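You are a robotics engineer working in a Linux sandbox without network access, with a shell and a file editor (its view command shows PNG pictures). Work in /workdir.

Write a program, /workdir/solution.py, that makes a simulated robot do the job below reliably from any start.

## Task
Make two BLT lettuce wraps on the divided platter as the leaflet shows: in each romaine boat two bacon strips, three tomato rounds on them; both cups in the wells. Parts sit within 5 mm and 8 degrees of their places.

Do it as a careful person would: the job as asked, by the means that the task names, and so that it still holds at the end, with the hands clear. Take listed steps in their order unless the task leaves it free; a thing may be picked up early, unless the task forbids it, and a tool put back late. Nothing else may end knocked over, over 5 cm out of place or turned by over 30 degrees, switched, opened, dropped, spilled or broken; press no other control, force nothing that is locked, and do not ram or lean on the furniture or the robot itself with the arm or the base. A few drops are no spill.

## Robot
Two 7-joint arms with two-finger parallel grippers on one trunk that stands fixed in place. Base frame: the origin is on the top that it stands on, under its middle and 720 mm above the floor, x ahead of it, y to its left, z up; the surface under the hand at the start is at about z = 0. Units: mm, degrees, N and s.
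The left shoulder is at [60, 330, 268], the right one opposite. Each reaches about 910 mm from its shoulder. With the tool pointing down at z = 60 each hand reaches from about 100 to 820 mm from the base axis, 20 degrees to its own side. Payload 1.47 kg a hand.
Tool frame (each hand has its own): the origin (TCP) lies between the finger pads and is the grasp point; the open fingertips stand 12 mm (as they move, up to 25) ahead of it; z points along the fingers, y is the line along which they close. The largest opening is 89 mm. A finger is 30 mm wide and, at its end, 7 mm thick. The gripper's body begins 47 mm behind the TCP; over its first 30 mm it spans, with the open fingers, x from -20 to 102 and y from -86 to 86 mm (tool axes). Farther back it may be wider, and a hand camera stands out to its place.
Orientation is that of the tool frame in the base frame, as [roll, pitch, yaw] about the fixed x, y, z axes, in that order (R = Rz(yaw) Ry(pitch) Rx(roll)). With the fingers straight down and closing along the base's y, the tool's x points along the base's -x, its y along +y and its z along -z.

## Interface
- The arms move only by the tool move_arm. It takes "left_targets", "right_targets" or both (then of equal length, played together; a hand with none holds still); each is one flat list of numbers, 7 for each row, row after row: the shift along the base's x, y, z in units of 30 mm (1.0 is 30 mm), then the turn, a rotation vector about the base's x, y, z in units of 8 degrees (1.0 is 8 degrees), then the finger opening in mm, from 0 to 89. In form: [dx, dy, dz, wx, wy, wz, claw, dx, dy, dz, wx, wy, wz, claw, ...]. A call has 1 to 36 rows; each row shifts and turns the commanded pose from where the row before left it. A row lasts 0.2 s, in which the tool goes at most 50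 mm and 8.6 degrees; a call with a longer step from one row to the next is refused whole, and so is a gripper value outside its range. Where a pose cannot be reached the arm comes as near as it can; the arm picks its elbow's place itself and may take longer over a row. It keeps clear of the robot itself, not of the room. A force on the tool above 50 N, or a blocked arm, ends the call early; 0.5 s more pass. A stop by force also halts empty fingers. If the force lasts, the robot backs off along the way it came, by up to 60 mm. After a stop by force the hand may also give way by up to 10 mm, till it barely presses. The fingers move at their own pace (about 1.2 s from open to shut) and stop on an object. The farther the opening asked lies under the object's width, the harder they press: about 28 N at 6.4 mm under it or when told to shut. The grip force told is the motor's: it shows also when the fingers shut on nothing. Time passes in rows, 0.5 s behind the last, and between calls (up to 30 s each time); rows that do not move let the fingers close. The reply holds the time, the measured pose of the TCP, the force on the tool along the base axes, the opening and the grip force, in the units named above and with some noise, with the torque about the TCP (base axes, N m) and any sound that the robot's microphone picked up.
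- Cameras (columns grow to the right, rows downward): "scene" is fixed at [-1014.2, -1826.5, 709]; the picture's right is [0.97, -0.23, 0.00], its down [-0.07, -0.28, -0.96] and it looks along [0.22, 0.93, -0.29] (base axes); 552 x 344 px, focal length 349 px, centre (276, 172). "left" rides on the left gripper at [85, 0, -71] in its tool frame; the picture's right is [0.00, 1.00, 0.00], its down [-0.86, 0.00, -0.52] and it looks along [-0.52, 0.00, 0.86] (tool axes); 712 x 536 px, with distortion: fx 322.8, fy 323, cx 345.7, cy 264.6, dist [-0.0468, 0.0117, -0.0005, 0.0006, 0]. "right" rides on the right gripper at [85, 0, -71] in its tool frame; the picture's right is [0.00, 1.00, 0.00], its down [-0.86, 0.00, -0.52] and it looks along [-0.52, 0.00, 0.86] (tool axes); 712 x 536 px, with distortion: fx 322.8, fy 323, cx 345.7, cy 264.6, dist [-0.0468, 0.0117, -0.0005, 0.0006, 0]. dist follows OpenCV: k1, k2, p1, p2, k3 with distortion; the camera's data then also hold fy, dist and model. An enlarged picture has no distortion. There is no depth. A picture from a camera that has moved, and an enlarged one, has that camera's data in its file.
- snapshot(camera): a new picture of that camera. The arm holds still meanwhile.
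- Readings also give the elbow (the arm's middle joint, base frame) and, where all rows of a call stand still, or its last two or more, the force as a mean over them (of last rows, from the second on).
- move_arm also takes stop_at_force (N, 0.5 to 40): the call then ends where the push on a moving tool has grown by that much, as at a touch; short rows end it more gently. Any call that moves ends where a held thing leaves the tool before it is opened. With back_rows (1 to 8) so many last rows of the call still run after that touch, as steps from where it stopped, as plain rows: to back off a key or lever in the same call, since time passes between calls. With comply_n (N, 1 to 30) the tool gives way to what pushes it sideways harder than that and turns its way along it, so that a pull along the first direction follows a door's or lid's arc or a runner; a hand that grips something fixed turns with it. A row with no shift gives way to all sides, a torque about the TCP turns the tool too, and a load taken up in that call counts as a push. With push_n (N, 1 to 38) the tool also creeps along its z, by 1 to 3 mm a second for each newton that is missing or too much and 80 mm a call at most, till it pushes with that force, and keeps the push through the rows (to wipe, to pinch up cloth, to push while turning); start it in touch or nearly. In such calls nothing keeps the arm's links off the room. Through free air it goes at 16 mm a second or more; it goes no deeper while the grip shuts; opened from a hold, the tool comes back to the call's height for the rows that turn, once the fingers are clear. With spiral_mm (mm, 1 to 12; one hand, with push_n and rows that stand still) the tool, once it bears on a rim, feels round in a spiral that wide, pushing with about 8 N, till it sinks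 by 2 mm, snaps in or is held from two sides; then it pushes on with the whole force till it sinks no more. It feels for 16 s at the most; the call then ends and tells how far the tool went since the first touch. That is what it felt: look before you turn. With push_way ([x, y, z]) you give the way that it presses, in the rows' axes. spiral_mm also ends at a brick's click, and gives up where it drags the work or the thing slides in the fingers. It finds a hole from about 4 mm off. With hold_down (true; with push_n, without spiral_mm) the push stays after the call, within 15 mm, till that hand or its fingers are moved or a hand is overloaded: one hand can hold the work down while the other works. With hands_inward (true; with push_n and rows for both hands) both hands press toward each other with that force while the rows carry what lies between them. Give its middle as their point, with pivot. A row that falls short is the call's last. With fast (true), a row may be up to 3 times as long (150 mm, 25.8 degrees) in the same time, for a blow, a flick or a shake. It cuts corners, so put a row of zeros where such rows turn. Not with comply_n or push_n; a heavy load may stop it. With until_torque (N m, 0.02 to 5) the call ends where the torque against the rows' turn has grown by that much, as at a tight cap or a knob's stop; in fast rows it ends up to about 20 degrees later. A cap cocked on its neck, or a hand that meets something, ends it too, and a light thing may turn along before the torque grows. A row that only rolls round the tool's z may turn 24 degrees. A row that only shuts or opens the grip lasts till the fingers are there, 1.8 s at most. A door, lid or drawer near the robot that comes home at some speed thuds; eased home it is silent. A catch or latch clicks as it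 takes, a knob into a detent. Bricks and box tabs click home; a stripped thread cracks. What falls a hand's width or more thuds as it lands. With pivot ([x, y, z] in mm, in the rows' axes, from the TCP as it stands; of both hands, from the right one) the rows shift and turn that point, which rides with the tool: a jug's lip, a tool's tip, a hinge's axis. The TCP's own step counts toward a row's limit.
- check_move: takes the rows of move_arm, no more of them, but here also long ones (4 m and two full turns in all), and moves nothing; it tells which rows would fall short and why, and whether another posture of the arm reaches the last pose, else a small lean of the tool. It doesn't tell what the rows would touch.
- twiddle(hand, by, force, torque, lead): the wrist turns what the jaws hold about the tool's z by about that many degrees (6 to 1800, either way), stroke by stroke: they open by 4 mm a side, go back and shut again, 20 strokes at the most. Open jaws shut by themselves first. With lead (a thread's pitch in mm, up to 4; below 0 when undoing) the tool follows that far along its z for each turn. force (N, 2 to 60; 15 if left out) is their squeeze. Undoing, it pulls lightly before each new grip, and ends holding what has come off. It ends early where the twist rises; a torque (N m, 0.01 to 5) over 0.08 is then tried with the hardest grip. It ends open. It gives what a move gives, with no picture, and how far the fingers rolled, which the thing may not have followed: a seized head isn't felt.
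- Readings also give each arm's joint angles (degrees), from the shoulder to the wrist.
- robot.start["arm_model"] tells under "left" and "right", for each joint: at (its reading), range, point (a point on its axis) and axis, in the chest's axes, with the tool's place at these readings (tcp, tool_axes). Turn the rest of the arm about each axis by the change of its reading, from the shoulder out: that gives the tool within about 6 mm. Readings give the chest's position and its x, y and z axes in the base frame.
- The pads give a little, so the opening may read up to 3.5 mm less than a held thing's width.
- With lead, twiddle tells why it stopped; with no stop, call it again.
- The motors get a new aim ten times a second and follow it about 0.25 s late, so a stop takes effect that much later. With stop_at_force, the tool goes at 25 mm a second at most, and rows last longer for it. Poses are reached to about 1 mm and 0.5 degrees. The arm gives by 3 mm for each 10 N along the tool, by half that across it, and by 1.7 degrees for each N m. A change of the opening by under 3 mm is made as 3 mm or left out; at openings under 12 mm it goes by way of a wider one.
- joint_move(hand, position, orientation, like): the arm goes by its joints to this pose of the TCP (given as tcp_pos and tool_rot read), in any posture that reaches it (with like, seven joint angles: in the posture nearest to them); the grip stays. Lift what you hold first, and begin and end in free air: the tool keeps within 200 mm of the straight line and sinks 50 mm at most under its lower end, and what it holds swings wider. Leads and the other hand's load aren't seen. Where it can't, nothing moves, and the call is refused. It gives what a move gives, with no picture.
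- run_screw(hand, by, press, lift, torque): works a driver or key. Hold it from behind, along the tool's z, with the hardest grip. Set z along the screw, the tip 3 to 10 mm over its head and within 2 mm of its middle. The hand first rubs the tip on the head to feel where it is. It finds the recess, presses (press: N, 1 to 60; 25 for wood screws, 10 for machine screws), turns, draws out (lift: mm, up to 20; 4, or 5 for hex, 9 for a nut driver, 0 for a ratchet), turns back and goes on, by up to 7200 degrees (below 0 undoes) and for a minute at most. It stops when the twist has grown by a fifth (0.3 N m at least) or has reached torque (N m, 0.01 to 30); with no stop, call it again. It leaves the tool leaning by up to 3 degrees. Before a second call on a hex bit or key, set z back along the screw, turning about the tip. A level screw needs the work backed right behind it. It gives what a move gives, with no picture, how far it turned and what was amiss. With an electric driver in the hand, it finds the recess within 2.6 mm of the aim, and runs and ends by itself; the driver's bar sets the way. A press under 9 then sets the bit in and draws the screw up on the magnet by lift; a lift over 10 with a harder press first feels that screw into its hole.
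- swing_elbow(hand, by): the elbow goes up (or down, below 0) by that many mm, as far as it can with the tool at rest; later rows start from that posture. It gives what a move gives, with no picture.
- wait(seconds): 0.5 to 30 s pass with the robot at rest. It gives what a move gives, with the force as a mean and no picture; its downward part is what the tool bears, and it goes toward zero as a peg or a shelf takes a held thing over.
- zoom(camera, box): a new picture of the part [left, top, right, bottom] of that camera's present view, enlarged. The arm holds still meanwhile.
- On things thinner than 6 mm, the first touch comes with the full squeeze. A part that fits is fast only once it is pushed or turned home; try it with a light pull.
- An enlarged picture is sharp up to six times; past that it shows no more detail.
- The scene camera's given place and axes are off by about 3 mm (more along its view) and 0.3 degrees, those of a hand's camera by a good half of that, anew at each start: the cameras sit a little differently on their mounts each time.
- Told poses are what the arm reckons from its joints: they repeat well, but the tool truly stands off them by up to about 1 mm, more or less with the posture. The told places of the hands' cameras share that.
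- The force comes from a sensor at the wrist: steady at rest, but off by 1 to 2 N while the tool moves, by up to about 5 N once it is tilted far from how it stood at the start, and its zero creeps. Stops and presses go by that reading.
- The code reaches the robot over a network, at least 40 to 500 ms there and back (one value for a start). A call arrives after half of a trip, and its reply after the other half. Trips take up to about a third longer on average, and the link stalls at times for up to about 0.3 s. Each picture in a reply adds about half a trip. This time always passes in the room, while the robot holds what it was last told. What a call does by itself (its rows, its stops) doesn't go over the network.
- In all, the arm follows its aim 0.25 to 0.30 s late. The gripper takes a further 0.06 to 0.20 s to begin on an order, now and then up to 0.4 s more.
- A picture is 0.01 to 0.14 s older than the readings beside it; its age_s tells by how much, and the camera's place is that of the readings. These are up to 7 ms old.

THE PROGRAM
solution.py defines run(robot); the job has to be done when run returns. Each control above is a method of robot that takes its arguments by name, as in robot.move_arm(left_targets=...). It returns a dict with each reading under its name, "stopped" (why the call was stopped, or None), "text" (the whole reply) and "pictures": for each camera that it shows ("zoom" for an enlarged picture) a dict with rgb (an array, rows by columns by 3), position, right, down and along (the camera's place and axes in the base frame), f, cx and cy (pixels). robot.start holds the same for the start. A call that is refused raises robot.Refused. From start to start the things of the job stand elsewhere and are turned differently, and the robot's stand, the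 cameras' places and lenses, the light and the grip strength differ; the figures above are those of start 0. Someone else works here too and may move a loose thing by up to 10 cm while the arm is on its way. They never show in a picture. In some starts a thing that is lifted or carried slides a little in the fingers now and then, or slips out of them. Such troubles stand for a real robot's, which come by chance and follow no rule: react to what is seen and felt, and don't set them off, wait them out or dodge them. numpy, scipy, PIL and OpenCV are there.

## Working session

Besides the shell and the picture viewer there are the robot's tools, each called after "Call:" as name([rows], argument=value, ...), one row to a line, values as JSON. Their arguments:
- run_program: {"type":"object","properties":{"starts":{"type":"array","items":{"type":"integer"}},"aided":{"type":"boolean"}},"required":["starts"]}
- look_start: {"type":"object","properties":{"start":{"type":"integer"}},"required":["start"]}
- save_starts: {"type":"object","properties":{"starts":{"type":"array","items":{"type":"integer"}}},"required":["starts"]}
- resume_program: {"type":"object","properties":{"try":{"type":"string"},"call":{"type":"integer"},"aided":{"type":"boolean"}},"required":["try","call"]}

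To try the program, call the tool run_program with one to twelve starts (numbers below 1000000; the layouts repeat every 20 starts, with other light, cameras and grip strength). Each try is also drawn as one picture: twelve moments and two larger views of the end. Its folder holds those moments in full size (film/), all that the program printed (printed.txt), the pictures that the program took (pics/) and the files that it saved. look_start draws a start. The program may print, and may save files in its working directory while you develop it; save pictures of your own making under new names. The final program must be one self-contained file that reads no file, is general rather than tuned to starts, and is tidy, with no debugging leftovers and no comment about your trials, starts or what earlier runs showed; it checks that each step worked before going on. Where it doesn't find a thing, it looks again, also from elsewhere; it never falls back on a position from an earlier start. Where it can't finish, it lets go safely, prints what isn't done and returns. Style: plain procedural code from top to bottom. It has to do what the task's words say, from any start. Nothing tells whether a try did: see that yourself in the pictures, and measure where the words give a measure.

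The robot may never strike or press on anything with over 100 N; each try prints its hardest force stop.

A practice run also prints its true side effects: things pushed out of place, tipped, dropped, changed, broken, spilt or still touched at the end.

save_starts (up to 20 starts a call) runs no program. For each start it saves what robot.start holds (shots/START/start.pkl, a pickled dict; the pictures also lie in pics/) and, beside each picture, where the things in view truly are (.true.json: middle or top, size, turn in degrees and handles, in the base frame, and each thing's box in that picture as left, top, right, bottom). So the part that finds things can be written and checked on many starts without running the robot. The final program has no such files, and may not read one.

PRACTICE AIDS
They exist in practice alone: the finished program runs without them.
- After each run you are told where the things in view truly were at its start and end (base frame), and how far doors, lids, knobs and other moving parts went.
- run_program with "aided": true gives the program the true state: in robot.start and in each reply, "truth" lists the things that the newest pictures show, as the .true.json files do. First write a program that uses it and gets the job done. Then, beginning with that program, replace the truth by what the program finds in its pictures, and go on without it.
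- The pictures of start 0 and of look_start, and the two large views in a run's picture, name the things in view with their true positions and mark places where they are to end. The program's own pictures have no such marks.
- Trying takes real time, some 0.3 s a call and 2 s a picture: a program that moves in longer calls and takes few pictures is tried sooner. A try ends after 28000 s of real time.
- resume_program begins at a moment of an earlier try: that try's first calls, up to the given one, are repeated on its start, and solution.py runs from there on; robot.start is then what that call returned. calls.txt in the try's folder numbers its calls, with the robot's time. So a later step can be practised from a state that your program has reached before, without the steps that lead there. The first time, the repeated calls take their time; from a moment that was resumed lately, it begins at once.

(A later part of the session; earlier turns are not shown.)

```bash
cd /workdir && sed -n 352,572p act.py
```

```text
            found.append((pose, quality))
    return found


def find_part(hand, kind, last_at, after_setback):
    """Looks from one spot after another for a part. Returns its pose and the picture that shows it.

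    After a setback it looks on the platter first; then it looks where the part last was.
    """
    if after_setback:
        view = platter_view(hand)
        for pose, _ in loose_parts(hand, kind, view):
            if on_platter(hand, pose[0]):
                return pose, view
    spots = [] if last_at is None else [np.clip(last_at[:2] + [50, 0], [320, -650], [430, 650])]
    spots += [PLATTER[hand][0][:2] + [ahead, SIDE[hand] * aside]
              for ahead in (60, -10, 130) for aside in (310, 190, 430, 0, 550, -150)]
    for spot in spots:
        view = overview(hand, *spot)
        found = loose_parts(hand, kind, view)
        if found:
            near = spot if last_at is None else last_at[:2]
            pose, _ = min(found, key=lambda part: (part[1] < 0.7, not on_platter(hand, part[0][0]),
                                                   max(0, CLOSE_IN - radius(hand, part[0][0])),
                                                   np.linalg.norm(part[0][0][:2] - near)))
            return pose, view
    return None, None


def choose_yaw(hand, kind, pose, view, avoid):
    """The turn of the hand that leaves most room for the fingers and suits the arm."""
    point = grip_point(kind, pose)
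    grid, _, clutter = clutter_plan(view, pose[0][2] + HALF_HEIGHT[kind] / 2)
    pads = [(x, side * (OPEN[kind] / 2 + y), 0) for x in range(-16, 17, 4) for y in (2, 5, 8, 11) for side in (-1, 1)]
    costs = {}
    for yaw in [heading_of(pose[1]), heading_of(pose[1]) + 180] if kind in LONG else range(0, 360, 10):
        grasp = point, pointing_down(yaw)
        cells = (carried(grasp, pads)[:, :2] - grid[0, 0]) / CELL
        roll = abs(twist(hand, grasp))
        cost = 100 * sample(clutter, cells[None, :, ::-1]).mean() + abs(wrap(yaw - 180)) / 12
        cost += 5 * leaflet_overlap(hand, carried(grasp, HAND_CORNERS)) + 5 * max(0, roll - 140)
        cost += sum(30 * np.cos(np.radians(yaw - tried)) ** 8 for tried in avoid)
        if is_close_in(hand, kind, pose):
            cost += 2 * max(0, roll - np.clip(radius(hand, point) - 85, 20, 45)) + 3 * max(0, 10 - roll)
        if kind not in LONG and tilt_of(pose[1]) > 10:
            cost += 300 * abs(pose[1][:, 2] @ grasp[1][:, 1])
        if kind in CUPS and tilt_of(pose[1]) > 25:  # the camera must see into its mouth
            cost -= 300 * pose[1][:, 2] @ grasp[1][:, 0]
        costs[yaw] = cost
    return min(costs, key=costs.get)


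def grasp_pose(hand, kind, pose, yaw):
    """The tool's pose for the grip: in line with a long part, and leaning away from a column close by."""
    point, rot = grip_point(kind, pose), pointing_down(yaw)
    if kind in LONG:
        heading, slope = heading_of(pose[1]), np.degrees(np.arcsin(pose[1][2, 0]))
        pitch = np.clip(-slope, -25, 25) if abs(slope) > 4 else 0
        rot = turn([0, 0, heading]) @ turn([0, pitch, 0]) @ pointing_down(0 if abs(wrap(yaw - heading)) < 90 else 180)
    away, distance = outward(hand, point), radius(hand, point)
    if kind in CUPS:  # the pads are wide enough to take a cup a little off its middle
        aside = np.clip(138 - distance, 0, 7)
        point, distance = point + away * aside, distance + aside
    lean = np.clip(0.65 * (138 - distance), 0, 21)
    if kind in FLAT:  # the leaning fingertips' low corner must come beside the part
        point = point - away * np.clip(distance - 101, 0, 0.35 * lean)
    leant = leaning(hand, point, rot, lean)
    return point + (rot - leant)[:, 2] * (tip_ahead(SHUT[kind]) if kind in FLAT else 9), leant


def lowest_tip(pose, opening):
    return carried(pose, [(x, y, tip_ahead(opening)) for x in (-15, 15)
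                          for y in (-opening / 2 - 7, opening / 2 + 7)])[:, 2].min()


def with_tips_at(pose, opening, height):
    return raised(pose, height - lowest_tip(pose, opening))


def measure_again(hand, kind, pose, views):
    """Adds a picture from where the hand is, and refines the part's pose with it."""
    views.append(look(hand))
    pose, _ = fit(look_of(hand, kind, pose), pose, views, [10, 10, 6, 10, 10, 8])
    _, quality = fit(look_of(hand, kind, pose), pose, views[-1:], [1, 1, 0.5, 2, 2, 1], reaches=(2.5,))
    note("measured", kind, pose, quality, off=(kind, pose))  #dev
    if quality < 0.5:
        raise Setback(f"the {kind} isn't where it was seen")
    return pose


def come_over(hand, kind, pose, yaw, views):
    """Brings the open fingers over a part, in a posture that reaches it. Returns its pose as seen from there."""
    grasp = grasp_pose(hand, kind, pose, yaw)
    if is_close_in(hand, kind, pose):
        change_posture(hand, twist(hand, grasp), wrist_over=True)
    elif abs(reading(hand, "joint angles")[2]) > 25:
        change_posture(hand, twist(hand, tool(hand)))
    height = with_tips_at(grasp, OPEN[kind], max(60, pose[0][2] + HALF_HEIGHT[kind] + 35))[0][2]
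    move(hand, at_height(hand, grasp, height + 60), opening=OPEN[kind], within=40)
    move(hand, at_height(hand, grasp, height), step=30, within=8)
    return measure_again(hand, kind, pose, views)


def come_down_round(hand, kind, pose, yaw, view):
    """Lowers the open fingers round a part, looking again on the way. Returns the part's pose."""
    opening, half, views = OPEN[kind], HALF_HEIGHT[kind], [view]
    pose = come_over(hand, kind, pose, yaw, views)
    top = pose[0][2] + half + SHAPE[kind][:, 1].max() * np.sin(np.radians(tilt_of(pose[1])))
    if move(hand, with_tips_at(grasp_pose(hand, kind, pose, yaw), opening, top + 7), step=4, touch=3, within=5):
        raise NoGrip(f"something is in the way over the {kind}")
    pose = measure_again(hand, kind, pose, views)
    grasp = grasp_pose(hand, kind, pose, yaw)
    entry = grasp[0] + run_up(kind, pose), grasp[1]
    move(hand, with_tips_at(entry, opening, top + 5), step=4)
    if kind not in FLAT:
        if move(hand, entry, step=1.5, touch=2.5) or move(hand, grasp, step=2, touch=2.5):
            raise NoGrip(f"a finger met the {kind} or its neighbour")
        return pose
    touched = move(hand, with_tips_at(grasp, opening, pose[0][2] - half - 3), step=1, touch=2)
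    ground = lowest_tip(tool(hand), opening)
    note("ground %.1f" % ground, touched)  #dev
    if ground > pose[0][2] + half + 0.7:
        raise NoGrip(f"a finger met the {kind} or its neighbour")
    if touched:
        move(hand, raised(tool(hand), 0.3 + tip_ahead(SHUT[kind]) - tip_ahead(opening)))
        if tilt_of(pose[1]) < 8 and abs(ground + half - pose[0][2]) < 3:
            pose = level([*pose[0][:2], ground + half - 0.2], heading_of(pose[1]))
    return pose


def measure_held(hand, kind, held, doubt):
    """The held part's pose in the tool frame, and the picture that shows it.

    If it doesn't show, the hand looks once more against another background.
    """
    for again in (False, True):
        if again:
            rise(hand, tool(hand)[0][2] + 35, step=10)
        view = look(hand)
        pose, quality = fit(kind, held, [dict(view, camera=relative(tool(hand), view["camera"]))], doubt)
        note("held", kind, pose[0], turn_of(pose[1] @ FINGERS_DOWN)[:2], quality, reading(hand, "finger_force"), off=(kind, compose(tool(hand), pose)))  #dev
        if quality > 0.5 and abs(pose[0][2] - held[0][2]) < (20 if kind == "boat" else 8):
            return pose, view
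    if reading(hand, "finger_force") < 0.5:
        set_fingers(hand, LET_GO[kind])
    raise LostHold(f"the {kind} has slipped")


def shut_on(hand, kind, opening):
    """Shuts the fingers to that opening, and a little farther each time until they hold the part gently."""
    for opening in opening - TIGHTER * np.arange(5):
        set_fingers(hand, opening + 4)  # this centres the part, so that the last stroke is short and soft
        set_fingers(hand, opening, rests=0)
        ROBOT["reply"] = ROBOT["robot"].wait(seconds=1.2)
        note("grip", kind, opening, reading(hand, "gripper_width"), reading(hand, "finger_force"))  #dev
        if LEAST_GRIP[kind] <= reading(hand, "finger_force") < (DENTING if kind in FLAT else np.inf):
            return
    raise NoGrip(f"the fingers have no proper hold on the {kind}")


def pick_up(hand, kind, pose, view, tried, lost_holds):
    """Grips a part, with the hand turned otherwise than in `tried`. Returns its pose in the tool frame."""
    yaw = choose_yaw(hand, kind, pose, view, tried)
    tried.append(yaw)
    note("PICK", kind, pose, yaw)  #dev
    pose = come_down_round(hand, kind, pose, yaw, view)
    shut_on(hand, kind, SHUT[kind] - TIGHTER * np.clip((lost_holds - 1) / 3, 0, 1))
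    position, rot = relative(tool(hand), pose)
    return measure_held(hand, kind, (position * [1, 0, 1], rot), [3, 1, 0.5, 2, 3, 2])[0]


# ---------------------------------------------------------------- setting down

def turned_by(kind, rot):
    """How far a part is turned from the way it is to lie; a strip may lie either way round."""
    return {"boat": heading_of(rot), "bacon": wrap(2 * heading_of(rot)) / 2}.get(kind, 0.0)


def tool_pose_for(kind, held, target, yaw):
    """The tool's pose that has the held part level at the target, with the hand turned about as `yaw`."""
    rot = pointing_down(yaw)
    normal = rot @ held[1][:, 2]
    axis = np.cross(normal * np.sign(normal[2]), [0, 0, 1])
    tilt = tilt_of(rot @ held[1])
    if tilt > (2 if kind == "boat" else 5):
        rot = turn(axis / np.linalg.norm(axis) * min(tilt, 35 if kind in CUPS else 15)) @ rot
    rot = turn([0, 0, -turned_by(kind, target[1].T @ rot @ held[1])]) @ rot
    return target[0] - rot @ held[0], rot


def carry(hand, kind, held, goal):
    """Lifts the held part just clear of everything on the table and brings it over the goal."""
    height = (65 if kind == "boat" else 48) + HALF_HEIGHT[kind] - (goal[1] @ held[0])[2]
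    move(hand, raised(tool(hand), 10), step=5, within=8)
    rise(hand, height, step=25)
    move(hand, (np.r_[goal[0][:2], height], goal[1]), step=30)


def let_go(hand, kind):
    set_fingers(hand, LET_GO[kind], rests=2)
    move(hand, raised(tool(hand), 25), step=8, within=15)


def spot_costs(hand, kind, pose, view):
    """A plan round a part: how ill each cell suits it and the fingers beside it, and the clutter under it there."""
    grid, uv, clutter = clutter_plan(view, 8)
    elsewhere = np.ones_like(view["free"])
    blank_out(elsewhere, view, carried(pose, SHAPE[kind] + 4 * np.sign(SHAPE[kind]) * [1, 1, 0]))
    clear = 1 - clutter * sample(elsewhere, uv)
    grip_offset = grip_point(kind, pose)[:2] - pose[0][:2]
    depth = depth_inside(kind, heading_of(pose[1]), margin=26)
    fingers = (depth < 0) & (depth > -22)
    if kind in LONG:
        cells = CELL * (np.moveaxis(np.indices(depth.shape), 0, 2) - len(depth) // 2)
        fingers &= abs((cells - grip_offset - run_up(kind, pose)[:2] / 2) @ pose[1][:2, 0]) < 28
    cost = 2000 * (2 - mean_under(clear, depth > -8) - mean_under(clear, fingers))
    cost += np.linalg.norm(grid - pose[0][:2], axis=2)
    reach = radius(hand, grid + grip_offset) - np.linalg.norm(run_up(kind, pose))
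    return grid, uv, cost, reach, 1 - mean_under(clear, depth > 0)
```

```bash
cd /workdir && cat inj.py dev.py data2.py ctx.sh
```

```text
import random as _random
_INJ = dict(at=None, gone=0, rng=None, n=0)
_pick_up, _play, _let_go = pick_up, play, let_go
def pick_up(hand, kind, pose, *a):
    _INJ['at'] = None
    held = _pick_up(hand, kind, pose, *a)
    if _INJ['rng'] is None: _INJ['rng'] = _random.Random(float(pose[0][0]))
    p = {'boat': .6, 'bacon': .0, 'tomato': .15, 'pickle': .65, 'sauce': .65}[kind]
    far = np.linalg.norm(pose[0][:2] - carried(PLATTER[hand], open_places(kind)[0])[:2]) + 80
    if _INJ['rng'].random() < p and _INJ.get(kind, 0) < (3 if kind == 'boat' else 2):
        _INJ.update(kind=kind, at=_INJ['rng'].uniform(80, max(90, far)), gone=0)
    return held
def let_go(hand, kind):
    _INJ['at'] = None
    _let_go(hand, kind)
def play(hand, rows, **options):
    if _INJ['at'] is not None and not options:
        pos = tool(hand)[0].copy()
        for i, row in enumerate(rows):
            pos += 30 * np.array(row[:3])
            _INJ['gone'] += 30 * np.linalg.norm(row[:3])
            if _INJ['gone'] > _INJ['at']:
                _INJ['at'] = None; _INJ[_INJ['kind']] = _INJ.get(_INJ['kind'], 0) + 1
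                opening = ROBOT[hand]
                _play(hand, rows[:i] + [[*(np.array(row[:6]) * _INJ['rng'].random()), opening]])
                _play(hand, [[0] * 6 + [min(89, opening + (5 if _INJ['kind'] in FLAT else 12))]] * 2)
                _play(hand, [[0] * 6 + [opening]])
                note('INJECT', _INJ['kind'], relative(PLATTER[hand], tool(hand))[0])
                return 'the held thing left the tool'
    return _play(hand, rows, **options)


import pickle as _pk, time as _tm
_D = dict(n=0, truth=[], all={})
_NAME = {'boat': 'romaine boat', 'bacon': 'crisp bacon strip', 'tomato': 'roma tomato round', 'pickle': 'pickle cup', 'sauce': 'special sauce cup', 'platter': 'divided platter'}
def _f(a):
    if isinstance(a, tuple) and len(a) == 2 and np.shape(a[1]) == (3, 3):
        return '%s h%.0f t%.0f' % (_f(a[0]), heading_of(a[1]), tilt_of(a[1]))
    if isinstance(a, (np.ndarray, list)):
        return '[' + ' '.join(('%.1f' if len(a) != 7 else '%.0f') % x for x in a) + ']'
    return '%.2f' % a if isinstance(a, (float, np.floating)) else str(a)
def note(*args, off=None, true_place=None):
    s = '%6.1f #%d ' % (ROBOT['reply']['t'], _D['n']) + ' '.join(_f(a) for a in args)
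    T = [t for t in _D['truth'] if off and t['name'] == _NAME[off[0]]]
    if T:
        t = min(T, key=lambda t: np.linalg.norm(off[1][0] - t['centre']))
        s += ' | err %s t%d' % (_f(off[1][0] - t['centre']), t['tilt'])
        P = [p for p in _D['truth'] if p['name'] == 'divided platter']
        if true_place and P:
            s += ' TRUE %s y%.0f' % (_f(relative(level(P[0]['centre'], P[0]['yaw'] + 90), level(t['centre']))[0] - true_place), t['yaw'])
    open('log.txt', 'a').write(s + '\n')
def keep(o, hand):
    _D['n'] += 1; _D['truth'] = o.get('truth', [])
    p = dict(o['pictures'][hand]); p['rgb'] = cv2.imencode('.png', p['rgb'])[1]
    _pk.dump(dict(pic=p, hand=hand, tool=tool(hand), w=reading(hand, 'gripper_width'), truth=_D['truth'], mount=MOUNT[hand], cast=CAST[hand], platter=PLATTER.get(hand)), open('k%03d.pkl' % _D['n'], 'wb'))
def final():
    note('END cpu %.0f' % _tm.process_time())
_print = print
def print(*a):
    _print(*a); note('PRINT', *a)
import pickle,glob,numpy as np,cv2
from PIL import Image
import importlib.util,sys
def mod():
    src=open('vis.py').read()+open('act.py').read()
    import types
    m=types.ModuleType('S'); m.note=lambda *a,**k:None; m.keep=m.note; m.final=m.note
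    exec(compile(src,'S','exec'),m.__dict__); return m
V=mod()
NAME={'romaine boat':'boat','crisp bacon strip':'bacon','roma tomato round':'tomato','pickle cup':'pickle','special sauce cup':'sauce','divided platter':'platter'}
def load(run,n,cal=True):
    o=pickle.load(open(f'runs/{run}/k{n:03d}.pkl','rb'))
    p=dict(o['pic']); p['rgb']=cv2.imdecode(p['rgb'],1)
    if cal: V.MOUNT[o['hand']]=o['mount']; V.CAST[o['hand']]=o['cast']
    if o['platter'] is not None: V.PLATTER[o['hand']]=o['platter']
    v=V.make_view(p,o['hand'],o['tool'],o['w']); v['truth']=o['truth']; v['o']=o; return v
def things(v,kind): return [t for t in v['truth'] if NAME.get(t['name'])==kind]
def tpose(t): return np.array(t['centre'],float),V.turn([0,0,t['yaw']+90])
def mont(ims,nc,out='v/m.png',sc=1.):
    H=max(i.shape[0] for i in ims); W=max(i.shape[1] for i in ims)
    M=np.zeros((H*((len(ims)+nc-1)//nc),W*nc,3),np.uint8)
    for k,i in enumerate(ims):
        if i.ndim==2: i=np.dstack([np.clip(i*255,0,255).astype(np.uint8)]*3)
        M[k//nc*H:k//nc*H+i.shape[0],k%nc*W:k%nc*W+i.shape[1]]=i
    Image.fromarray(M).resize((int(M.shape[1]*sc),int(M.shape[0]*sc)),Image.LANCZOS).save(out)
def raw(v): return np.ascontiguousarray(v['rgb'][::-1,::-1])
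def overlay(v,kind,pose,reach=3,crop=None,z=1,g=0.8):
    im=cv2.resize(((v['rgb']/255.)**g*255).astype(np.uint8),None,fx=z,fy=z,interpolation=cv2.INTER_CUBIC)
    P,_=V.outline(v,kind,pose,150); uv=V.project(v,P@pose[1].T+pose[0])
    f=lambda u:tuple(int(round((a+.5)*z-.5)) for a in u)
    e=V.find_edges(v,kind,pose,reach,V.HALO[kind])
    for u,w in zip(e['uv'],e['weight']):
        if w>0: cv2.circle(im,f(u),2 if w>.5 else 1,(255,0,255),-1)
    for u in uv: cv2.circle(im,f(u),1,(0,255,255),-1)
    if crop:
        c=f((uv.min(0)+uv.max(0))/2); im=cv2.copyMakeBorder(im,999,999,999,999,0)[999+c[1]-crop:999+c[1]+crop,999+c[0]-crop:999+c[0]+crop]
    return np.ascontiguousarray(im[::-1,::-1])
V.column=lambda hand: np.array([60.,330*V.SIDE[hand]])
#!/bin/bash
# ctx.sh run [before] [after]
grep -v -E "follow|seen .* 0\.[0-4][0-9] |seen .*True" runs/$1/log.txt | grep -E -B${2:-6} -A${3:-1} "PRINT|DRAG|slip" | sed -E 's/ +/ /g' | cut -c1-150
```

```bash
cd /workdir && ./ctx.sh 048_start255 3 0 | head -70; echo ......; ./ctx.sh 048_start243 3 0 | head -60
```

```text
 51.0 #8 PICK boat [381.3 337.6 21.1] h0 t2 180.29
 53.4 #8 posture left False [43 -37 -40 138 -23 73 16]
 58.3 #9 measured boat [381.7 337.5 22.0] h-0 t6 0.22 | err [53.7 3.5 1.0] t0
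 58.3 #9 PRINT boat: the boat isn't where it was seen
--
 68.0 #11 posture left True [-6 -31 4 142 2 69 -3]
 76.1 #12 measured boat [327.2 335.3 21.5] h1 t1 0.87 | err [-0.8 1.3 0.5] t0
 78.7 #13 measured boat [327.1 335.4 21.5] h1 t1 0.86 | err [-0.9 1.4 0.5] t0
 82.3 #13 PRINT boat: a finger met the boat or its neighbour
--
 101.8 #15 posture left True [10 -42 -8 149 -6 74 6]
 110.1 #16 measured boat [326.0 335.1 21.6] h1 t2 0.89 | err [-2.0 1.1 0.6] t0
 112.8 #17 measured boat [326.1 335.2 21.5] h1 t2 0.86 | err [-1.9 1.2 0.5] t0
 116.5 #17 PRINT boat: a finger met the boat or its neighbour
--
 137.1 #19 posture left True [-6 -42 4 149 3 74 -4]
 146.6 #20 measured boat [326.3 335.1 21.5] h1 t2 0.89 | err [-1.7 1.1 0.5] t0
 146.6 #20 room [19.7 -13.1] 52.84
 155.8 #20 DRAG [19.7 -13.1 0.0 0.0 0.0 0.0] 11.07 -0.10 [0.2 -0.7 0.6] [-129 -20 117 143 -146 -33 140]
--
 177.9 #22 posture left True [-2 -27 3 139 1 68 0]
 185.9 #23 measured boat [334.9 330.3 21.4] h1 t0 0.87 | err [-1.1 1.3 0.4] t0
 188.5 #24 measured boat [334.9 330.3 21.3] h1 t0 0.86 | err [-1.1 1.3 0.3] t0
 192.3 #24 PRINT boat: a finger met the boat or its neighbour
--
 216.2 #26 posture left True [9 -43 -7 149 -5 73 5]
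 225.0 #27 measured boat [334.0 329.7 21.4] h1 t2 0.90 | err [-2.0 0.7 0.4] t0
 227.6 #28 measured boat [334.1 329.8 21.4] h1 t1 0.89 | err [-1.9 0.8 0.4] t0
 231.2 #28 PRINT boat: a finger met the boat or its neighbour
--
 251.6 #30 posture left True [9 -42 -7 149 -4 73 5]
 259.2 #31 measured boat [334.1 329.7 21.2] h1 t2 0.90 | err [-1.9 0.7 0.2] t0
 259.2 #31 room [13.9 -16.3] 42.31
 267.8 #31 DRAG [13.9 -16.3 0.0 0.0 0.0 0.0] 10.95 0.10 [0.2 0.2 0.5] [129 -22 -118 141 144 -34 -140]
--
 287.7 #33 PICK boat [340.7 323.9 21.1] h0 t2 180.42
 291.8 #34 measured boat [340.4 324.2 21.6] h1 t0 0.87 | err [-0.6 0.2 0.6] t0
 294.4 #35 measured boat [340.4 324.2 21.7] h1 t0 0.86 | err [-0.6 0.2 0.7] t0
 298.3 #35 PRINT boat: a finger met the boat or its neighbour
--
 312.4 #37 PICK boat [339.3 324.0 20.9] h1 t3 180.60
 316.1 #38 measured boat [339.2 324.2 21.9] h1 t2 0.89 | err [-1.8 0.2 0.9] t0
 318.7 #39 measured boat [339.0 324.3 21.6] h1 t1 0.89 | err [-2.0 0.3 0.6] t0
 322.6 #39 PRINT boat: a finger met the boat or its neighbour
--
 331.9 #41 seen boat [339.1 323.8 20.9] h1 t3 0.88 False
 335.6 #42 measured boat [339.0 324.1 21.8] h1 t1 0.89 | err [-2.0 0.1 0.8] t0
 335.6 #42 room [13.0 -16.7] 35.27
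 344.5 #42 DRAG [13.0 -16.7 0.0 0.0 0.0 0.0] 11.33 0.00 [0.3 -0.3 0.7] [30 -12 -33 167 -16 24 12]
--
 648.0 #91 grip tomato 37.60 36.80 1.30
 648.0 #92 held tomato [-0.4 0.2 24.4] [4.8 -0.7] 0.96 1.30 | err [-2.1 0.2 -2.9] t0
 657.1 #92 INJECT tomato [12.6 -152.1 69.7]
 657.1 #92 slip felt [346.5 -102.2 76.7] 37.50 0.00
 659.3 #93 held tomato [-0.4 0.2 24.4] [4.8 -0.7] 0.00 0.10 | err [30.4 180.2 33.9] t57
 661.2 #94 held tomato [-0.4 0.2 24.4] [4.8 -0.7] 0.00 0.00 | err [29.7 180.0 69.3] t57
 662.9 #94 PRINT tomato: the tomato has slipped
--
 712.6 #104 PICK tomato [347.6 -102.0 12.1] h0 t17 210
 714.6 #104 posture right False [57 -34 -38 137 -21 72 31]
 719.6 #105 measured tomato [345.3 -98.5 5.1] h0 t23 0.19 | err [-4.7 6.5 -12.9] t57
 719.6 #105 PRINT tomato: the tomato isn't where it was seen
--
 770.5 #115 seen tomato [203.6 -280.4 12.1] h-0 t17 1.00 False
 770.5 #115 PICK tomato [347.0 -101.5 12.1] h-1 t15 220
 774.5 #116 measured tomato [345.1 -98.3 4.5] h-0 t24 0.17 | err [-4.9 6.7 -13.5] t57
 774.5 #116 PRINT tomato: the tomato isn't where it was seen
--
 794.3 #120 ground 8.6 True
 800.1 #120 grip tomato 37.60 37.50 1.10
......
 49.9 #8 seen boat [383.9 236.0 20.9] h-0 t2 0.90 False
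 49.9 #8 PICK boat [383.9 236.0 20.9] h-0 t2 179.90
 54.8 #9 measured boat [384.0 236.1 21.8] h-0 t4 0.08 | err [57.0 8.1 0.8] t0
 54.8 #9 PRINT boat: the boat isn't where it was seen
--
 64.4 #11 PICK boat [326.0 228.3 21.1] h-0 t4 179.64
 69.1 #12 measured boat [325.9 228.8 21.9] h0 t0 0.88 | err [-1.1 0.8 0.9] t0
 73.1 #13 measured boat [325.8 228.9 21.9] h1 t1 0.88 | err [-1.2 0.9 0.9] t0
 77.6 #13 PRINT boat: a finger met the boat or its neighbour
--
 86.8 #15 PICK boat [325.6 228.6 21.0] h-0 t4 179.64
 92.0 #16 measured boat [325.1 228.9 22.3] h0 t2 0.89 | err [-1.9 0.9 1.3] t0
 95.2 #17 measured boat [325.0 229.0 22.3] h0 t2 0.89 | err [-2.0 1.0 1.3] t0
 99.5 #17 PRINT boat: a finger met the boat or its neighbour
--
 108.3 #19 seen boat [325.4 229.0 20.9] h-0 t4 0.86 False
 112.8 #20 measured boat [325.0 229.3 22.3] h-0 t3 0.90 | err [-2.0 1.3 1.3] t0
 112.8 #20 room [29.0 -15.9] 49.54
 123.4 #20 DRAG [29.0 -15.9 0.0 0.0 0.0 0.0] 10.78 -0.10 [-0.1 0.1 0.6] [70 -16 -56 165 -30 27 42]
--
 141.6 #22 posture left False [72 -38 -43 137 -26 74 42]
 146.9 #23 measured boat [337.7 222.8 21.4] h0 t1 0.88 | err [-0.3 0.8 0.4] t0
 150.0 #24 measured boat [338.1 222.8 22.0] h0 t0 0.86 | err [0.1 0.8 1.0] t0
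 155.9 #24 PRINT boat: a finger met the boat or its neighbour
--
 164.2 #26 PICK boat [337.0 222.6 20.8] h-1 t3 179.41
 168.9 #27 measured boat [336.8 222.9 21.7] h-0 t1 0.88 | err [-1.2 0.9 0.7] t0
 172.0 #28 measured boat [336.8 222.9 21.6] h-0 t1 0.88 | err [-1.2 0.9 0.6] t0
 176.4 #28 PRINT boat: a finger met the boat or its neighbour
--
 184.5 #30 seen boat [336.9 222.5 20.8] h-1 t3 0.88 False
 189.2 #31 measured boat [336.8 222.7 21.6] h-0 t1 0.87 | err [-1.2 0.7 0.6] t0
 189.2 #31 room [13.2 -16.0] 39.65
 199.6 #31 DRAG [13.2 -16.0 0.0 0.0 0.0 0.0] 10.94 0.10 [-0.1 0.3 0.4] [30 -8 -9 164 -3 23 23]
--
 213.0 #33 PICK boat [344.2 216.0 21.0] h-1 t2 179.48
 217.8 #34 measured boat [344.2 216.2 21.6] h0 t1 0.88 | err [0.2 1.2 0.6] t0
 220.9 #35 measured boat [344.3 216.2 21.9] h0 t2 0.86 | err [0.3 1.2 0.9] t0
 226.2 #35 PRINT boat: a finger met the boat or its neighbour
--
 234.6 #37 PICK boat [343.4 216.1 20.8] h-1 t4 179.25
 239.4 #38 measured boat [343.1 216.3 21.7] h-0 t1 0.87 | err [-0.9 1.3 0.7] t0
 242.5 #39 measured boat [343.2 216.4 21.8] h-0 t1 0.86 | err [-0.8 1.4 0.8] t0
 248.0 #39 PRINT boat: a finger met the boat or its neighbour
--
 256.2 #41 seen boat [343.4 216.1 20.8] h-1 t3 0.87 False
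 261.0 #42 measured boat [343.1 216.4 21.6] h-0 t1 0.87 | err [-0.9 1.4 0.6] t0
 261.0 #42 room [12.9 -15.8] 33.46
 271.3 #42 DRAG [12.9 -15.8 0.0 0.0 0.0 0.0] 10.95 0.10 [-0.1 0.0 0.7] [42 -6 -21 162 -6 24 26]
--
 307.8 #46 grip boat 76.50 78.80 5.00
 307.8 #47 held boat [55.8 0.3 15.3] [-0.2 1.2] 0.69 5.00 | err [1.1 0.8 0.7] t0
 317.1 #47 INJECT boat [-48.6 76.4 85.4]
 317.1 #47 slip felt [285.2 27.0 92.4] 76.90 0.10
 319.1 #48 held boat [55.8 0.2 14.3] [9.2 -1.4] 0.26 0.00 | err [6.0 -103.6 56.1] t8
 321.6 #49 held boat [55.8 0.0 9.9] [-4.3 2.2] 0.20 0.10 | err [6.3 -103.7 96.0] t8
 324.2 #49 PRINT boat: the boat has slipped
--
 349.3 #52 grip boat 76.50 77.90 4.00
 349.3 #53 held boat [55.0 0.1 14.5] [0.2 14.0] 0.83 4.00 | err [-0.5 1.1 -0.1] t9
```

```bash
cd /workdir && sed -n 335,353p act.py; cat t1.py | head -40; cat judge.py
```

```text
def loose_parts(hand, kind, view):
    """The parts of that kind in a picture that aren't in their places yet, with how well each shows."""
    found = []
    placed = [pose for other_kind, pose in placed_parts(PLATTER[hand]) if other_kind == kind]
    for rough in search(kind, view, placed):
        guesses = [rough]
        if kind in CUPS:  # a cup may stand aslant on a board's edge
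            guesses += [(rough[0] - turn(tip)[:, 2] * [16, 16, 0], turn(tip)) for tip in ring(20, 0, 4)]
        fits = [fit(look_of(hand, kind, rough), guess, [view], [10, 10, 2, 8, 8, 8], reaches=(12, 6, 3, 2))
                for guess in guesses]
        pose, quality = max(fits, key=lambda result: result[1] - tilt_of(result[0][1]) / 200)
        known = any(np.linalg.norm(pose[0][:2] - other[0][:2]) < 10 for other in placed)
        least = 0.8 if kind in CUPS or leaflet_overlap(hand, pose[0][None] * [1, 1, 0]) else 0.55
        note("  seen", kind, pose, quality, known)  #dev
        if quality > least and not known and radius(hand, pose[0]) < 680:
            found.append((pose, quality))
    return found
from data2 import *
import re
def picks(run,kind):
    return [(int(m.group(1)),np.array(m.group(2).split(),float),float(m.group(3))) for m in re.finditer(r'#(\d+) PICK %s \[(.*?)\] h(-?\d+)'%kind,open(f'runs/{run}/log.txt').read())]
ims=[]
for run,kind,i,f in (('047_start250','bacon',-3,0),('047_start256','bacon',-3,0),('047_start259','boat',-3,0),('047_start247','boat',-3,0),('047_start259','boat',1,1),('047_start253','pickle',1,1)):
    n,p,h=picks(run,kind)[i]
    v=load(run,n); t=min(things(v,kind),key=lambda t:np.linalg.norm(t['centre']-p)); pose=V.level(t['centre'],h); hand=v['hand']
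    goal=V.free_spot(hand,kind,pose,v) if f else V.level(pose[0]+[*V.way_to_room(hand,kind,pose,v),0],h)
    print(run,kind,pose[0],goal[0].round())
    im=v['rgb'].copy()
    for P,c in ((pose,(0,255,255)),(goal,(255,0,255))):
        cv2.polylines(im,[cv2.convexHull(V.project(v,V.carried(P,V.SHAPE[kind])).astype(np.int32))],True,c,2)
    ims.append(np.ascontiguousarray(im[::-1,::-1]))
mont(ims,3,sc=0.6)
"""judge.py: paste-free judge from the last dev pictures / logs: prints worst true offsets from log"""
import sys,glob,re,numpy as np
for run in sorted(glob.glob('runs/%s_*'%sys.argv[1])):
    log=open(run+'/log.txt').read(); last={}
    for m in re.finditer(r'placed (\w+) (\(.*?\)) .* TRUE \[(.*?)\] y(-?\d+)',log): last[m.group(1),m.group(2)]=(np.hypot(*map(float,m.group(3).split()[:2])),int(m.group(4)))
    w={}
    for (k,p),(d,y) in last.items(): w[k]=max(w.get(k,0),float(round(d,1)))
    print(run[5:],len(last),w,'slips',log.count('slip felt'),'drags',log.count('DRAG'),[l.split('PRINT ')[1][:60] for l in log.split('\n') if 'PRINT' in l])
```

```bash
cd /workdir && ls runs | grep -E "^04[2-5]" ; ls *.py; for d in runs/045_*; do echo $d; head -c 600 $d/printed.txt; echo; tail -n 5 $d/printed.txt | cut -c1-300; done
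```

```text
042_start203
042_start211
042_start215
042_start26
042_start32
042_start46
043_start203
043_start211
043_start32
043_start46
044_start203
044_start211
044_start32
044_start46
045_start203
045_start211
045_start32
045_start46
act.py
act_old.py
act_v2.py
act_v3.py
act_v4.py
act_v5.py
allt.py
base.py
data.py
data2.py
dev.py
ev.py
ev2.py
ex1.py
ex2.py
ex3.py
ex4.py
ex5.py
ex6.py
ex7.py
ex8.py
exb.py
exc.py
exc2.py
exc3.py
exc4.py
exc5.py
exc6.py
exd.py
exg.py
exg_stats.py
exh.py
exl.py
exo.py
exp.py
exp2.py
exr.py
exs.py
exs2.py
exs3.py
exs4.py
exs5.py
exs6.py
exs7.py
ik.py
inj.py
judge.py
learn.py
mkcal.py
mont.py
rect.py
solution.py
summ.py
t.py
t1.py
vis.py
vis_old.py
vis_v2.py
vis_v3.py
vis_v4.py
vis_v5.py
runs/045_start203
event 96 [(35.9, 0.0, False, 1.4), (32.0, 0.0, False, 1.3), (28.9, 0.1, False, 3.6), (26.0, 10.4, False, 3.7)]
event 99 [(35.6, 0.1, False, 1.4), (32.5, 0.0, False, 1.4), (29.6, 0.0, False, 3.6), (26.5, 8.9, False, 3.6)]
event 206 [(35.6, 0.1, False, 1.4), (32.5, 0.1, False, 1.4), (29.6, 0.0, False, 3.6), (26.0, 8.6, False, 3.2)]
4 206 [ 0.    0.    0.    1.    2.15 10.4 ]

event 96 [(35.9, 0.0, False, 1.4), (32.0, 0.0, False, 1.3), (28.9, 0.1, False, 3.6), (26.0, 10.4, False, 3.7)]
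event 99 [(35.6, 0.1, False, 1.4), (32.5, 0.0, False, 1.4), (29.6, 0.0, False, 3.6), (26.5, 8.9, False, 3.6)]
event 206 [(35.6, 0.1, False, 1.4), (32.5, 0.1, False, 1.4), (29.6, 0.0, False, 3.6), (26.0, 8.6, False, 3.2)]
4 206 [ 0.    0.    0.    1.    2.15 10.4 ]
runs/045_start211
event 23 [(35.7, 0.1, False, 1.2), (32.8, 0.6, False, 1.3), (30.9, 0.1, False, 3.7), (27.5, 0.1, False, 3.4)]
event 43 [(35.9, 0.1, False, 1.3), (31.9, 0.0, False, 1.3), (28.8, 0.1, False, 3.5), (25.2, 9.6, False, 3.1)]
event 51 [(35.7, 0.1, False, 1.2), (31.5, 0.0, False, 1.4), (28.8, 0.1, False, 3.4), (25.6, 0.1, False, 3.5)]
event 55 [(35.7, 0.0, False, 1.4), (32.3, 0.1, False, 1.4), (29.6, 0.1, False, 3.5), (26.0, 9.5, False, 3.5)]
4 55 [0.   0.   0.1  1.   2.06 9.6 ]

event 23 [(35.7, 0.1, False, 1.2), (32.8, 0.6, False, 1.3), (30.9, 0.1, False, 3.7), (27.5, 0.1, False, 3.4)]
event 43 [(35.9, 0.1, False, 1.3), (31.9, 0.0, False, 1.3), (28.8, 0.1, False, 3.5), (25.2, 9.6, False, 3.1)]
event 51 [(35.7, 0.1, False, 1.2), (31.5, 0.0, False, 1.4), (28.8, 0.1, False, 3.4), (25.6, 0.1, False, 3.5)]
event 55 [(35.7, 0.0, False, 1.4), (32.3, 0.1, False, 1.4), (29.6, 0.1, False, 3.5), (26.0, 9.5, False, 3.5)]
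4 55 [0.   0.   0.1  1.   2.06 9.6 ]
runs/045_start32
event 52 [(36.0, 0.1, False, 1.9), (32.0, 0.0, False, 1.2), (28.8, 0.0, False, 3.5), (26.0, 10.0, False, 2.9)]
event 166 [(36.0, 0.1, False, 1.3), (32.0, 0.1, False, 1.2), (28.8, 0.1, False, 3.4), (25.5, 8.8, False, 3.4)]
event 178 [(36.0, 0.0, False, 1.3), (32.0, 0.0, False, 1.2), (28.8, 0.1, False, 3.4), (25.5, 9.0, False, 3.1)]
4 178 [ 0.    0.2   0.5   1.3   2.23 10.  ]

event 52 [(36.0, 0.1, False, 1.9), (32.0, 0.0, False, 1.2), (28.8, 0.0, False, 3.5), (26.0, 10.0, False, 2.9)]
event 166 [(36.0, 0.1, False, 1.3), (32.0, 0.1, False, 1.2), (28.8, 0.1, False, 3.4), (25.5, 8.8, False, 3.4)]
event 178 [(36.0, 0.0, False, 1.3), (32.0, 0.0, False, 1.2), (28.8, 0.1, False, 3.4), (25.5, 9.0, False, 3.1)]
4 178 [ 0.    0.2   0.5   1.3   2.23 10.  ]
runs/045_start46
event 47 [(36.0, 0.0, False, 1.3), (32.0, 0.1, False, 1.0), (28.8, 0.0, False, 3.0), (24.8, 10.0, False, 3.0)]
event 76 [(35.6, 0.1, False, 1.0), (32.8, 0.4, False, 1.1), (30.8, 0.1, False, 3.2), (27.6, 0.2, False, 2.9)]
event 88 [(36.0, 0.1, False, 1.1), (32.0, 0.2, False, 1.0), (28.8, 0.0, False, 3.1), (25.6, 7.1, False, 3.1)]
4 188 [ 0.2   0.3   0.6   1.35  2.2  10.  ]

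event 47 [(36.0, 0.0, False, 1.3), (32.0, 0.1, False, 1.0), (28.8, 0.0, False, 3.0), (24.8, 10.0, False, 3.0)]
event 76 [(35.6, 0.1, False, 1.0), (32.8, 0.4, False, 1.1), (30.8, 0.1, False, 3.2), (27.6, 0.2, False, 2.9)]
event 88 [(36.0, 0.1, False, 1.1), (32.0, 0.2, False, 1.0), (28.8, 0.0, False, 3.1), (25.6, 7.1, False, 3.1)]
4 188 [ 0.2   0.3   0.6   1.35  2.2  10.  ]
```

```bash
cd /workdir && ls -t exs*.py | head -2; cat exs7.py; for d in runs/045_*; do echo $d; grep -c event $d/printed.txt; ls $d | head -20 | tr '\n' ' '; done; grep -n "grip bacon" runs/048_start249/log.txt | cut -c1-100; grep -h "grip bacon" runs/04[678]_*/log.txt | awk '{print $5, $6, $7}' | sort | awk '{f=$3; if (f>5) print}' 
```

```text
exs7.py
exs6.py
from data2 import *
r='027_start214'
vs=[load(r,k) for k in (8,9,10,12,14,18)]
pose=V.level([382,287,21],0)
ims=[overlay(v,'boat',pose,3) for v in vs[:3]]+[raw(v) for v in vs[3:]]
mont(ims,3,sc=0.75)
p,q=V.fit('boat',pose,vs[:3],[10,10,6,10,10,8]); print(p[0],V.turn_of(p[1]),q, V.MOUNT['left'],V.CAST['left'])
runs/045_start203
3
calls.txt ev.txt film film.png log.txt pics printed.txt solution.py runs/045_start211
4
calls.txt ev.txt film film.png log.txt pics printed.txt solution.py runs/045_start32
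3
calls.txt ev.txt film film.png pics printed.txt solution.py runs/045_start46
3
calls.txt ev.txt film film.png pics printed.txt solution.py 45: 147.6 #25 grip bacon 26.00 26.70 2.40
63: 189.8 #32 grip bacon 26.00 25.70 0.00
64: 193.8 #32 grip bacon 25.10 24.40 0.00
65: 197.6 #32 grip bacon 24.20 24.40 0.00
66: 201.4 #32 grip bacon 23.30 24.10 0.20
67: 205.7 #32 grip bacon 22.40 23.80 2.60
83: 243.3 #39 grip bacon 26.00 26.70 1.80
98: 279.6 #46 grip bacon 26.00 26.10 10.50
99: 284.5 #46 grip bacon 25.10 26.40 2.70
25.10 26.00 5.20
26.00 26.10 10.50
```

```bash
cd /workdir && tail -n 50 runs/045_start203/solution.py; head -c 700 runs/045_start203/ev.txt; sed -n 56,104p runs/048_start249/log.txt | grep -v -E "follow|seen" | cut -c1-140
```

```text
    note('END cpu %.0f' % _tm.process_time())
_print = print
def print(*a):
    _print(*a); note('PRINT', *a)

def run(robot):
    import collections
    ROBOT.update(robot=robot, reply=robot.start, left=89, right=89, slip=None)
    hand = 'right'
    park('left')
    strips = {}
    for y in (-250, -450):
        travel(hand, (np.array([400, y, 300.]), pointing_down(180, 15)))
        for t in robot.snapshot(camera=hand)['truth']:
            if t['name'] == 'crisp bacon strip' and t['tilt'] < 2 and radius(hand, np.array(t['centre'])) > 230:
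                strips[tuple(np.round(np.array(t['centre'][:2]) / 30))] = t
    k = 0; fs = []; slow = 0
    log = open('ev.txt', 'a')
    for t in list(strips.values()):
        if k >= 270: break
        yaw = min((t['yaw'] + 90, t['yaw'] + 270), key=lambda y: abs(twist(hand, (np.array(t['centre']), pointing_down(y)))))
        g = np.array(t['centre'], float), pointing_down(yaw)
        travel(hand, (np.r_[g[0][:2], 130], g[1]))
        move(hand, with_tips_at(g, 40, 30), opening=40, step=20)
        move(hand, with_tips_at(g, 40, 12), step=1, touch=2)
        move(hand, raised(tool(hand), 1.0))
        for _ in range(100):
            if k >= 270: break
            k += 1; seq = []
            if _ == 0: home = tool(hand)
            for a, rests in ((36, 0), (32.2, 1), (0, 0), (0, 0)):
                t0 = ROBOT['reply']['t']; s = False
                if a:
                    ROBOT[hand] = a; s = play(hand, [[0, 0, 0, 0, 0, 0, a]] * (1 + rests))
                else:
                    small_stroke(hand); s = ROBOT['reply']['stopped']
                seq.append((reading(hand, 'gripper_width'), reading(hand, 'finger_force'), bool(s), round(ROBOT['reply']['t'] - t0, 1)))
            if k % 10 == 0:
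                g0 = tool(hand)
                move(hand, raised(g0, 6), step=2); seq.append((reading(hand, 'gripper_width'), reading(hand, 'finger_force'), bool(ROBOT['slip'] is not None), 0))
                move(hand, home, step=2)
            log.write(str(seq) + '\n')
            fs.append(seq[-1][1])
            if any(q[2] for q in seq) or abs(seq[-1][0] - 26.7) > 0.7 or seq[-1][1] > 5:
                _print('event', k, seq)
                robot.wait(seconds=3)
                break
        set_fingers(hand, 40); rise(hand, 100)
    log.close()
    _print(len(strips), k, np.percentile(fs, [0, 2, 10, 50, 90, 100]))
[(36.4, 0.1, False, 1.4), (32.5, 0.0, False, 1.5), (29.1, 0.1, False, 3.7), (26.8, 1.1, False, 3.6)]
[(35.6, 0.0, False, 1.3), (31.7, 0.1, False, 1.4), (28.9, 0.1, False, 3.6), (26.8, 2.3, False, 3.6)]
[(35.6, 0.1, False, 1.6), (32.5, 0.1, False, 1.3), (29.6, 0.1, False, 3.7), (26.8, 0.8, False, 3.6)]
[(35.9, 0.2, False, 1.4), (32.0, 0.1, False, 1.3), (28.9, 0.0, False, 3.6), (26.8, 2.4, False, 3.6)]
[(35.6, 0.1, False, 1.4), (32.5, 0.0, False, 1.3), (29.6, 0.1, False, 3.6), (26.8, 0.6, False, 3.6)]
[(35.9, 0.1, False, 1.4), (32.0, 0.0, False, 1.4), (28.9, 0.2, False, 3.6), (26.8, 2.2, False, 3.6)]
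[(35.6, 0.1, False, 1.4), (32.5, 0.1, False, 1.3), (29.6, 0.0, False, 3.7), (26.8, 1.0, False, 167.2 #30 PICK bacon [376.3 -436.4 15.0] h90 t1 269.60
 169.1 #30 posture right False [30 -32 -29 138 -16 70 9]
 174.8 #31 measured bacon [376.4 -436.2 15.6] h90 t1 1.00 | err [-0.6 -1.2 -2.4] t0
 177.7 #32 measured bacon [376.8 -435.9 17.0] h90 t0 1.00 | err [-0.2 -0.9 -1.0] t0
 181.4 #32 ground 16.2 True
 189.8 #32 grip bacon 26.00 25.70 0.00
 193.8 #32 grip bacon 25.10 24.40 0.00
 197.6 #32 grip bacon 24.20 24.40 0.00
 201.4 #32 grip bacon 23.30 24.10 0.20
 205.7 #32 grip bacon 22.40 23.80 2.60
 205.7 #33 held bacon [0.4 0.3 23.5] [0.1 -0.2] 0.87 2.60 | err [0.1 -0.7 -0.1] t0
 211.1 #34 held bacon [-0.2 0.6 26.3] [-3.2 -0.5] 0.94 3.00 | err [-1.1 -1.0 -3.3] t0
 213.5 #35 held bacon [-1.1 1.0 27.9] [-4.0 -0.7] 0.96 2.90 | err [-1.8 -0.4 -4.3] t0
 216.5 #35 down False [0.4 0.6 0.1] [0.4 -0.2 0.0] [26 17 26 131 -13 34 63]
 221.9 #36 placed bacon (3, 82, 4) [2.2 -0.8 -0.1] -1.50 1.09 0.93 | err [-0.5 -0.1 -0.1] t0 TRUE [3.0 -1.0 0.0] y-91
 226.3 #37 PICK bacon [439.7 -294.6 15.3] h90 t0 269.81
 232.2 #38 measured bacon [439.7 -295.1 17.7] h90 t1 1.00 | err [0.7 -0.1 -0.3] t0
 234.8 #39 measured bacon [439.6 -295.1 17.9] h90 t3 1.00 | err [0.6 -0.1 -0.1] t0
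 238.6 #39 ground 16.1 True
 243.3 #39 grip bacon 26.00 26.70 1.80
 243.3 #40 held bacon [0.1 0.3 23.6] [-0.8 0.8] 0.97 1.80 | err [0.3 -0.3 -0.1] t0
 248.3 #41 held bacon [0.0 0.6 24.5] [1.0 1.0] 0.96 1.30 | err [0.5 -1.2 -0.6] t1
 250.9 #42 held bacon [-0.3 0.6 24.7] [0.8 1.3] 0.96 2.10 | err [-1.0 -0.2 -1.1] t0
 253.8 #42 down False [0.1 -0.2 0.3] [0.4 -0.2 -0.1] [37 -2 -2 155 -0 28 36]
 258.9 #43 placed bacon (3, -82, 4) [1.2 1.1 -0.0] 0.21 1.32 1.00 | err [0.0 -0.2 -0.1] t0 TRUE [1.0 1.0 0.0] y-90
 262.7 #44 PICK bacon [439.3 -436.4 15.3] h90 t4 269.61
 267.7 #45 measured bacon [439.7 -435.2 21.7] h90 t5 1.00 | err [0.7 -0.2 3.7] t0
 270.0 #46 measured bacon [439.7 -435.1 20.6] h90 t3 1.00 | err [0.7 -0.1 2.6] t0
 275.2 #46 ground 16.3 False
 279.6 #46 grip bacon 26.00 26.10 10.50
 284.5 #46 grip bacon 25.10 26.40 2.70
 284.5 #47 held bacon [1.6 0.5 20.5] [-3.5 2.6] 0.97 2.70 | err [0.7 1.1 2.5] t0
 289.6 #48 held bacon [1.6 0.6 21.5] [-2.0 2.5] 0.99 2.80 | err [1.0 -1.2 1.1] t0
 292.0 #49 held bacon [1.5 0.6 22.2] [-2.0 2.4] 0.99 3.50 | err [0.4 -0.5 1.0] t0
 295.2 #49 down False [-0.2 0.2 -0.2] [0.2 -0.5 -0.3] [58 -6 -28 158 -6 27 36]
```

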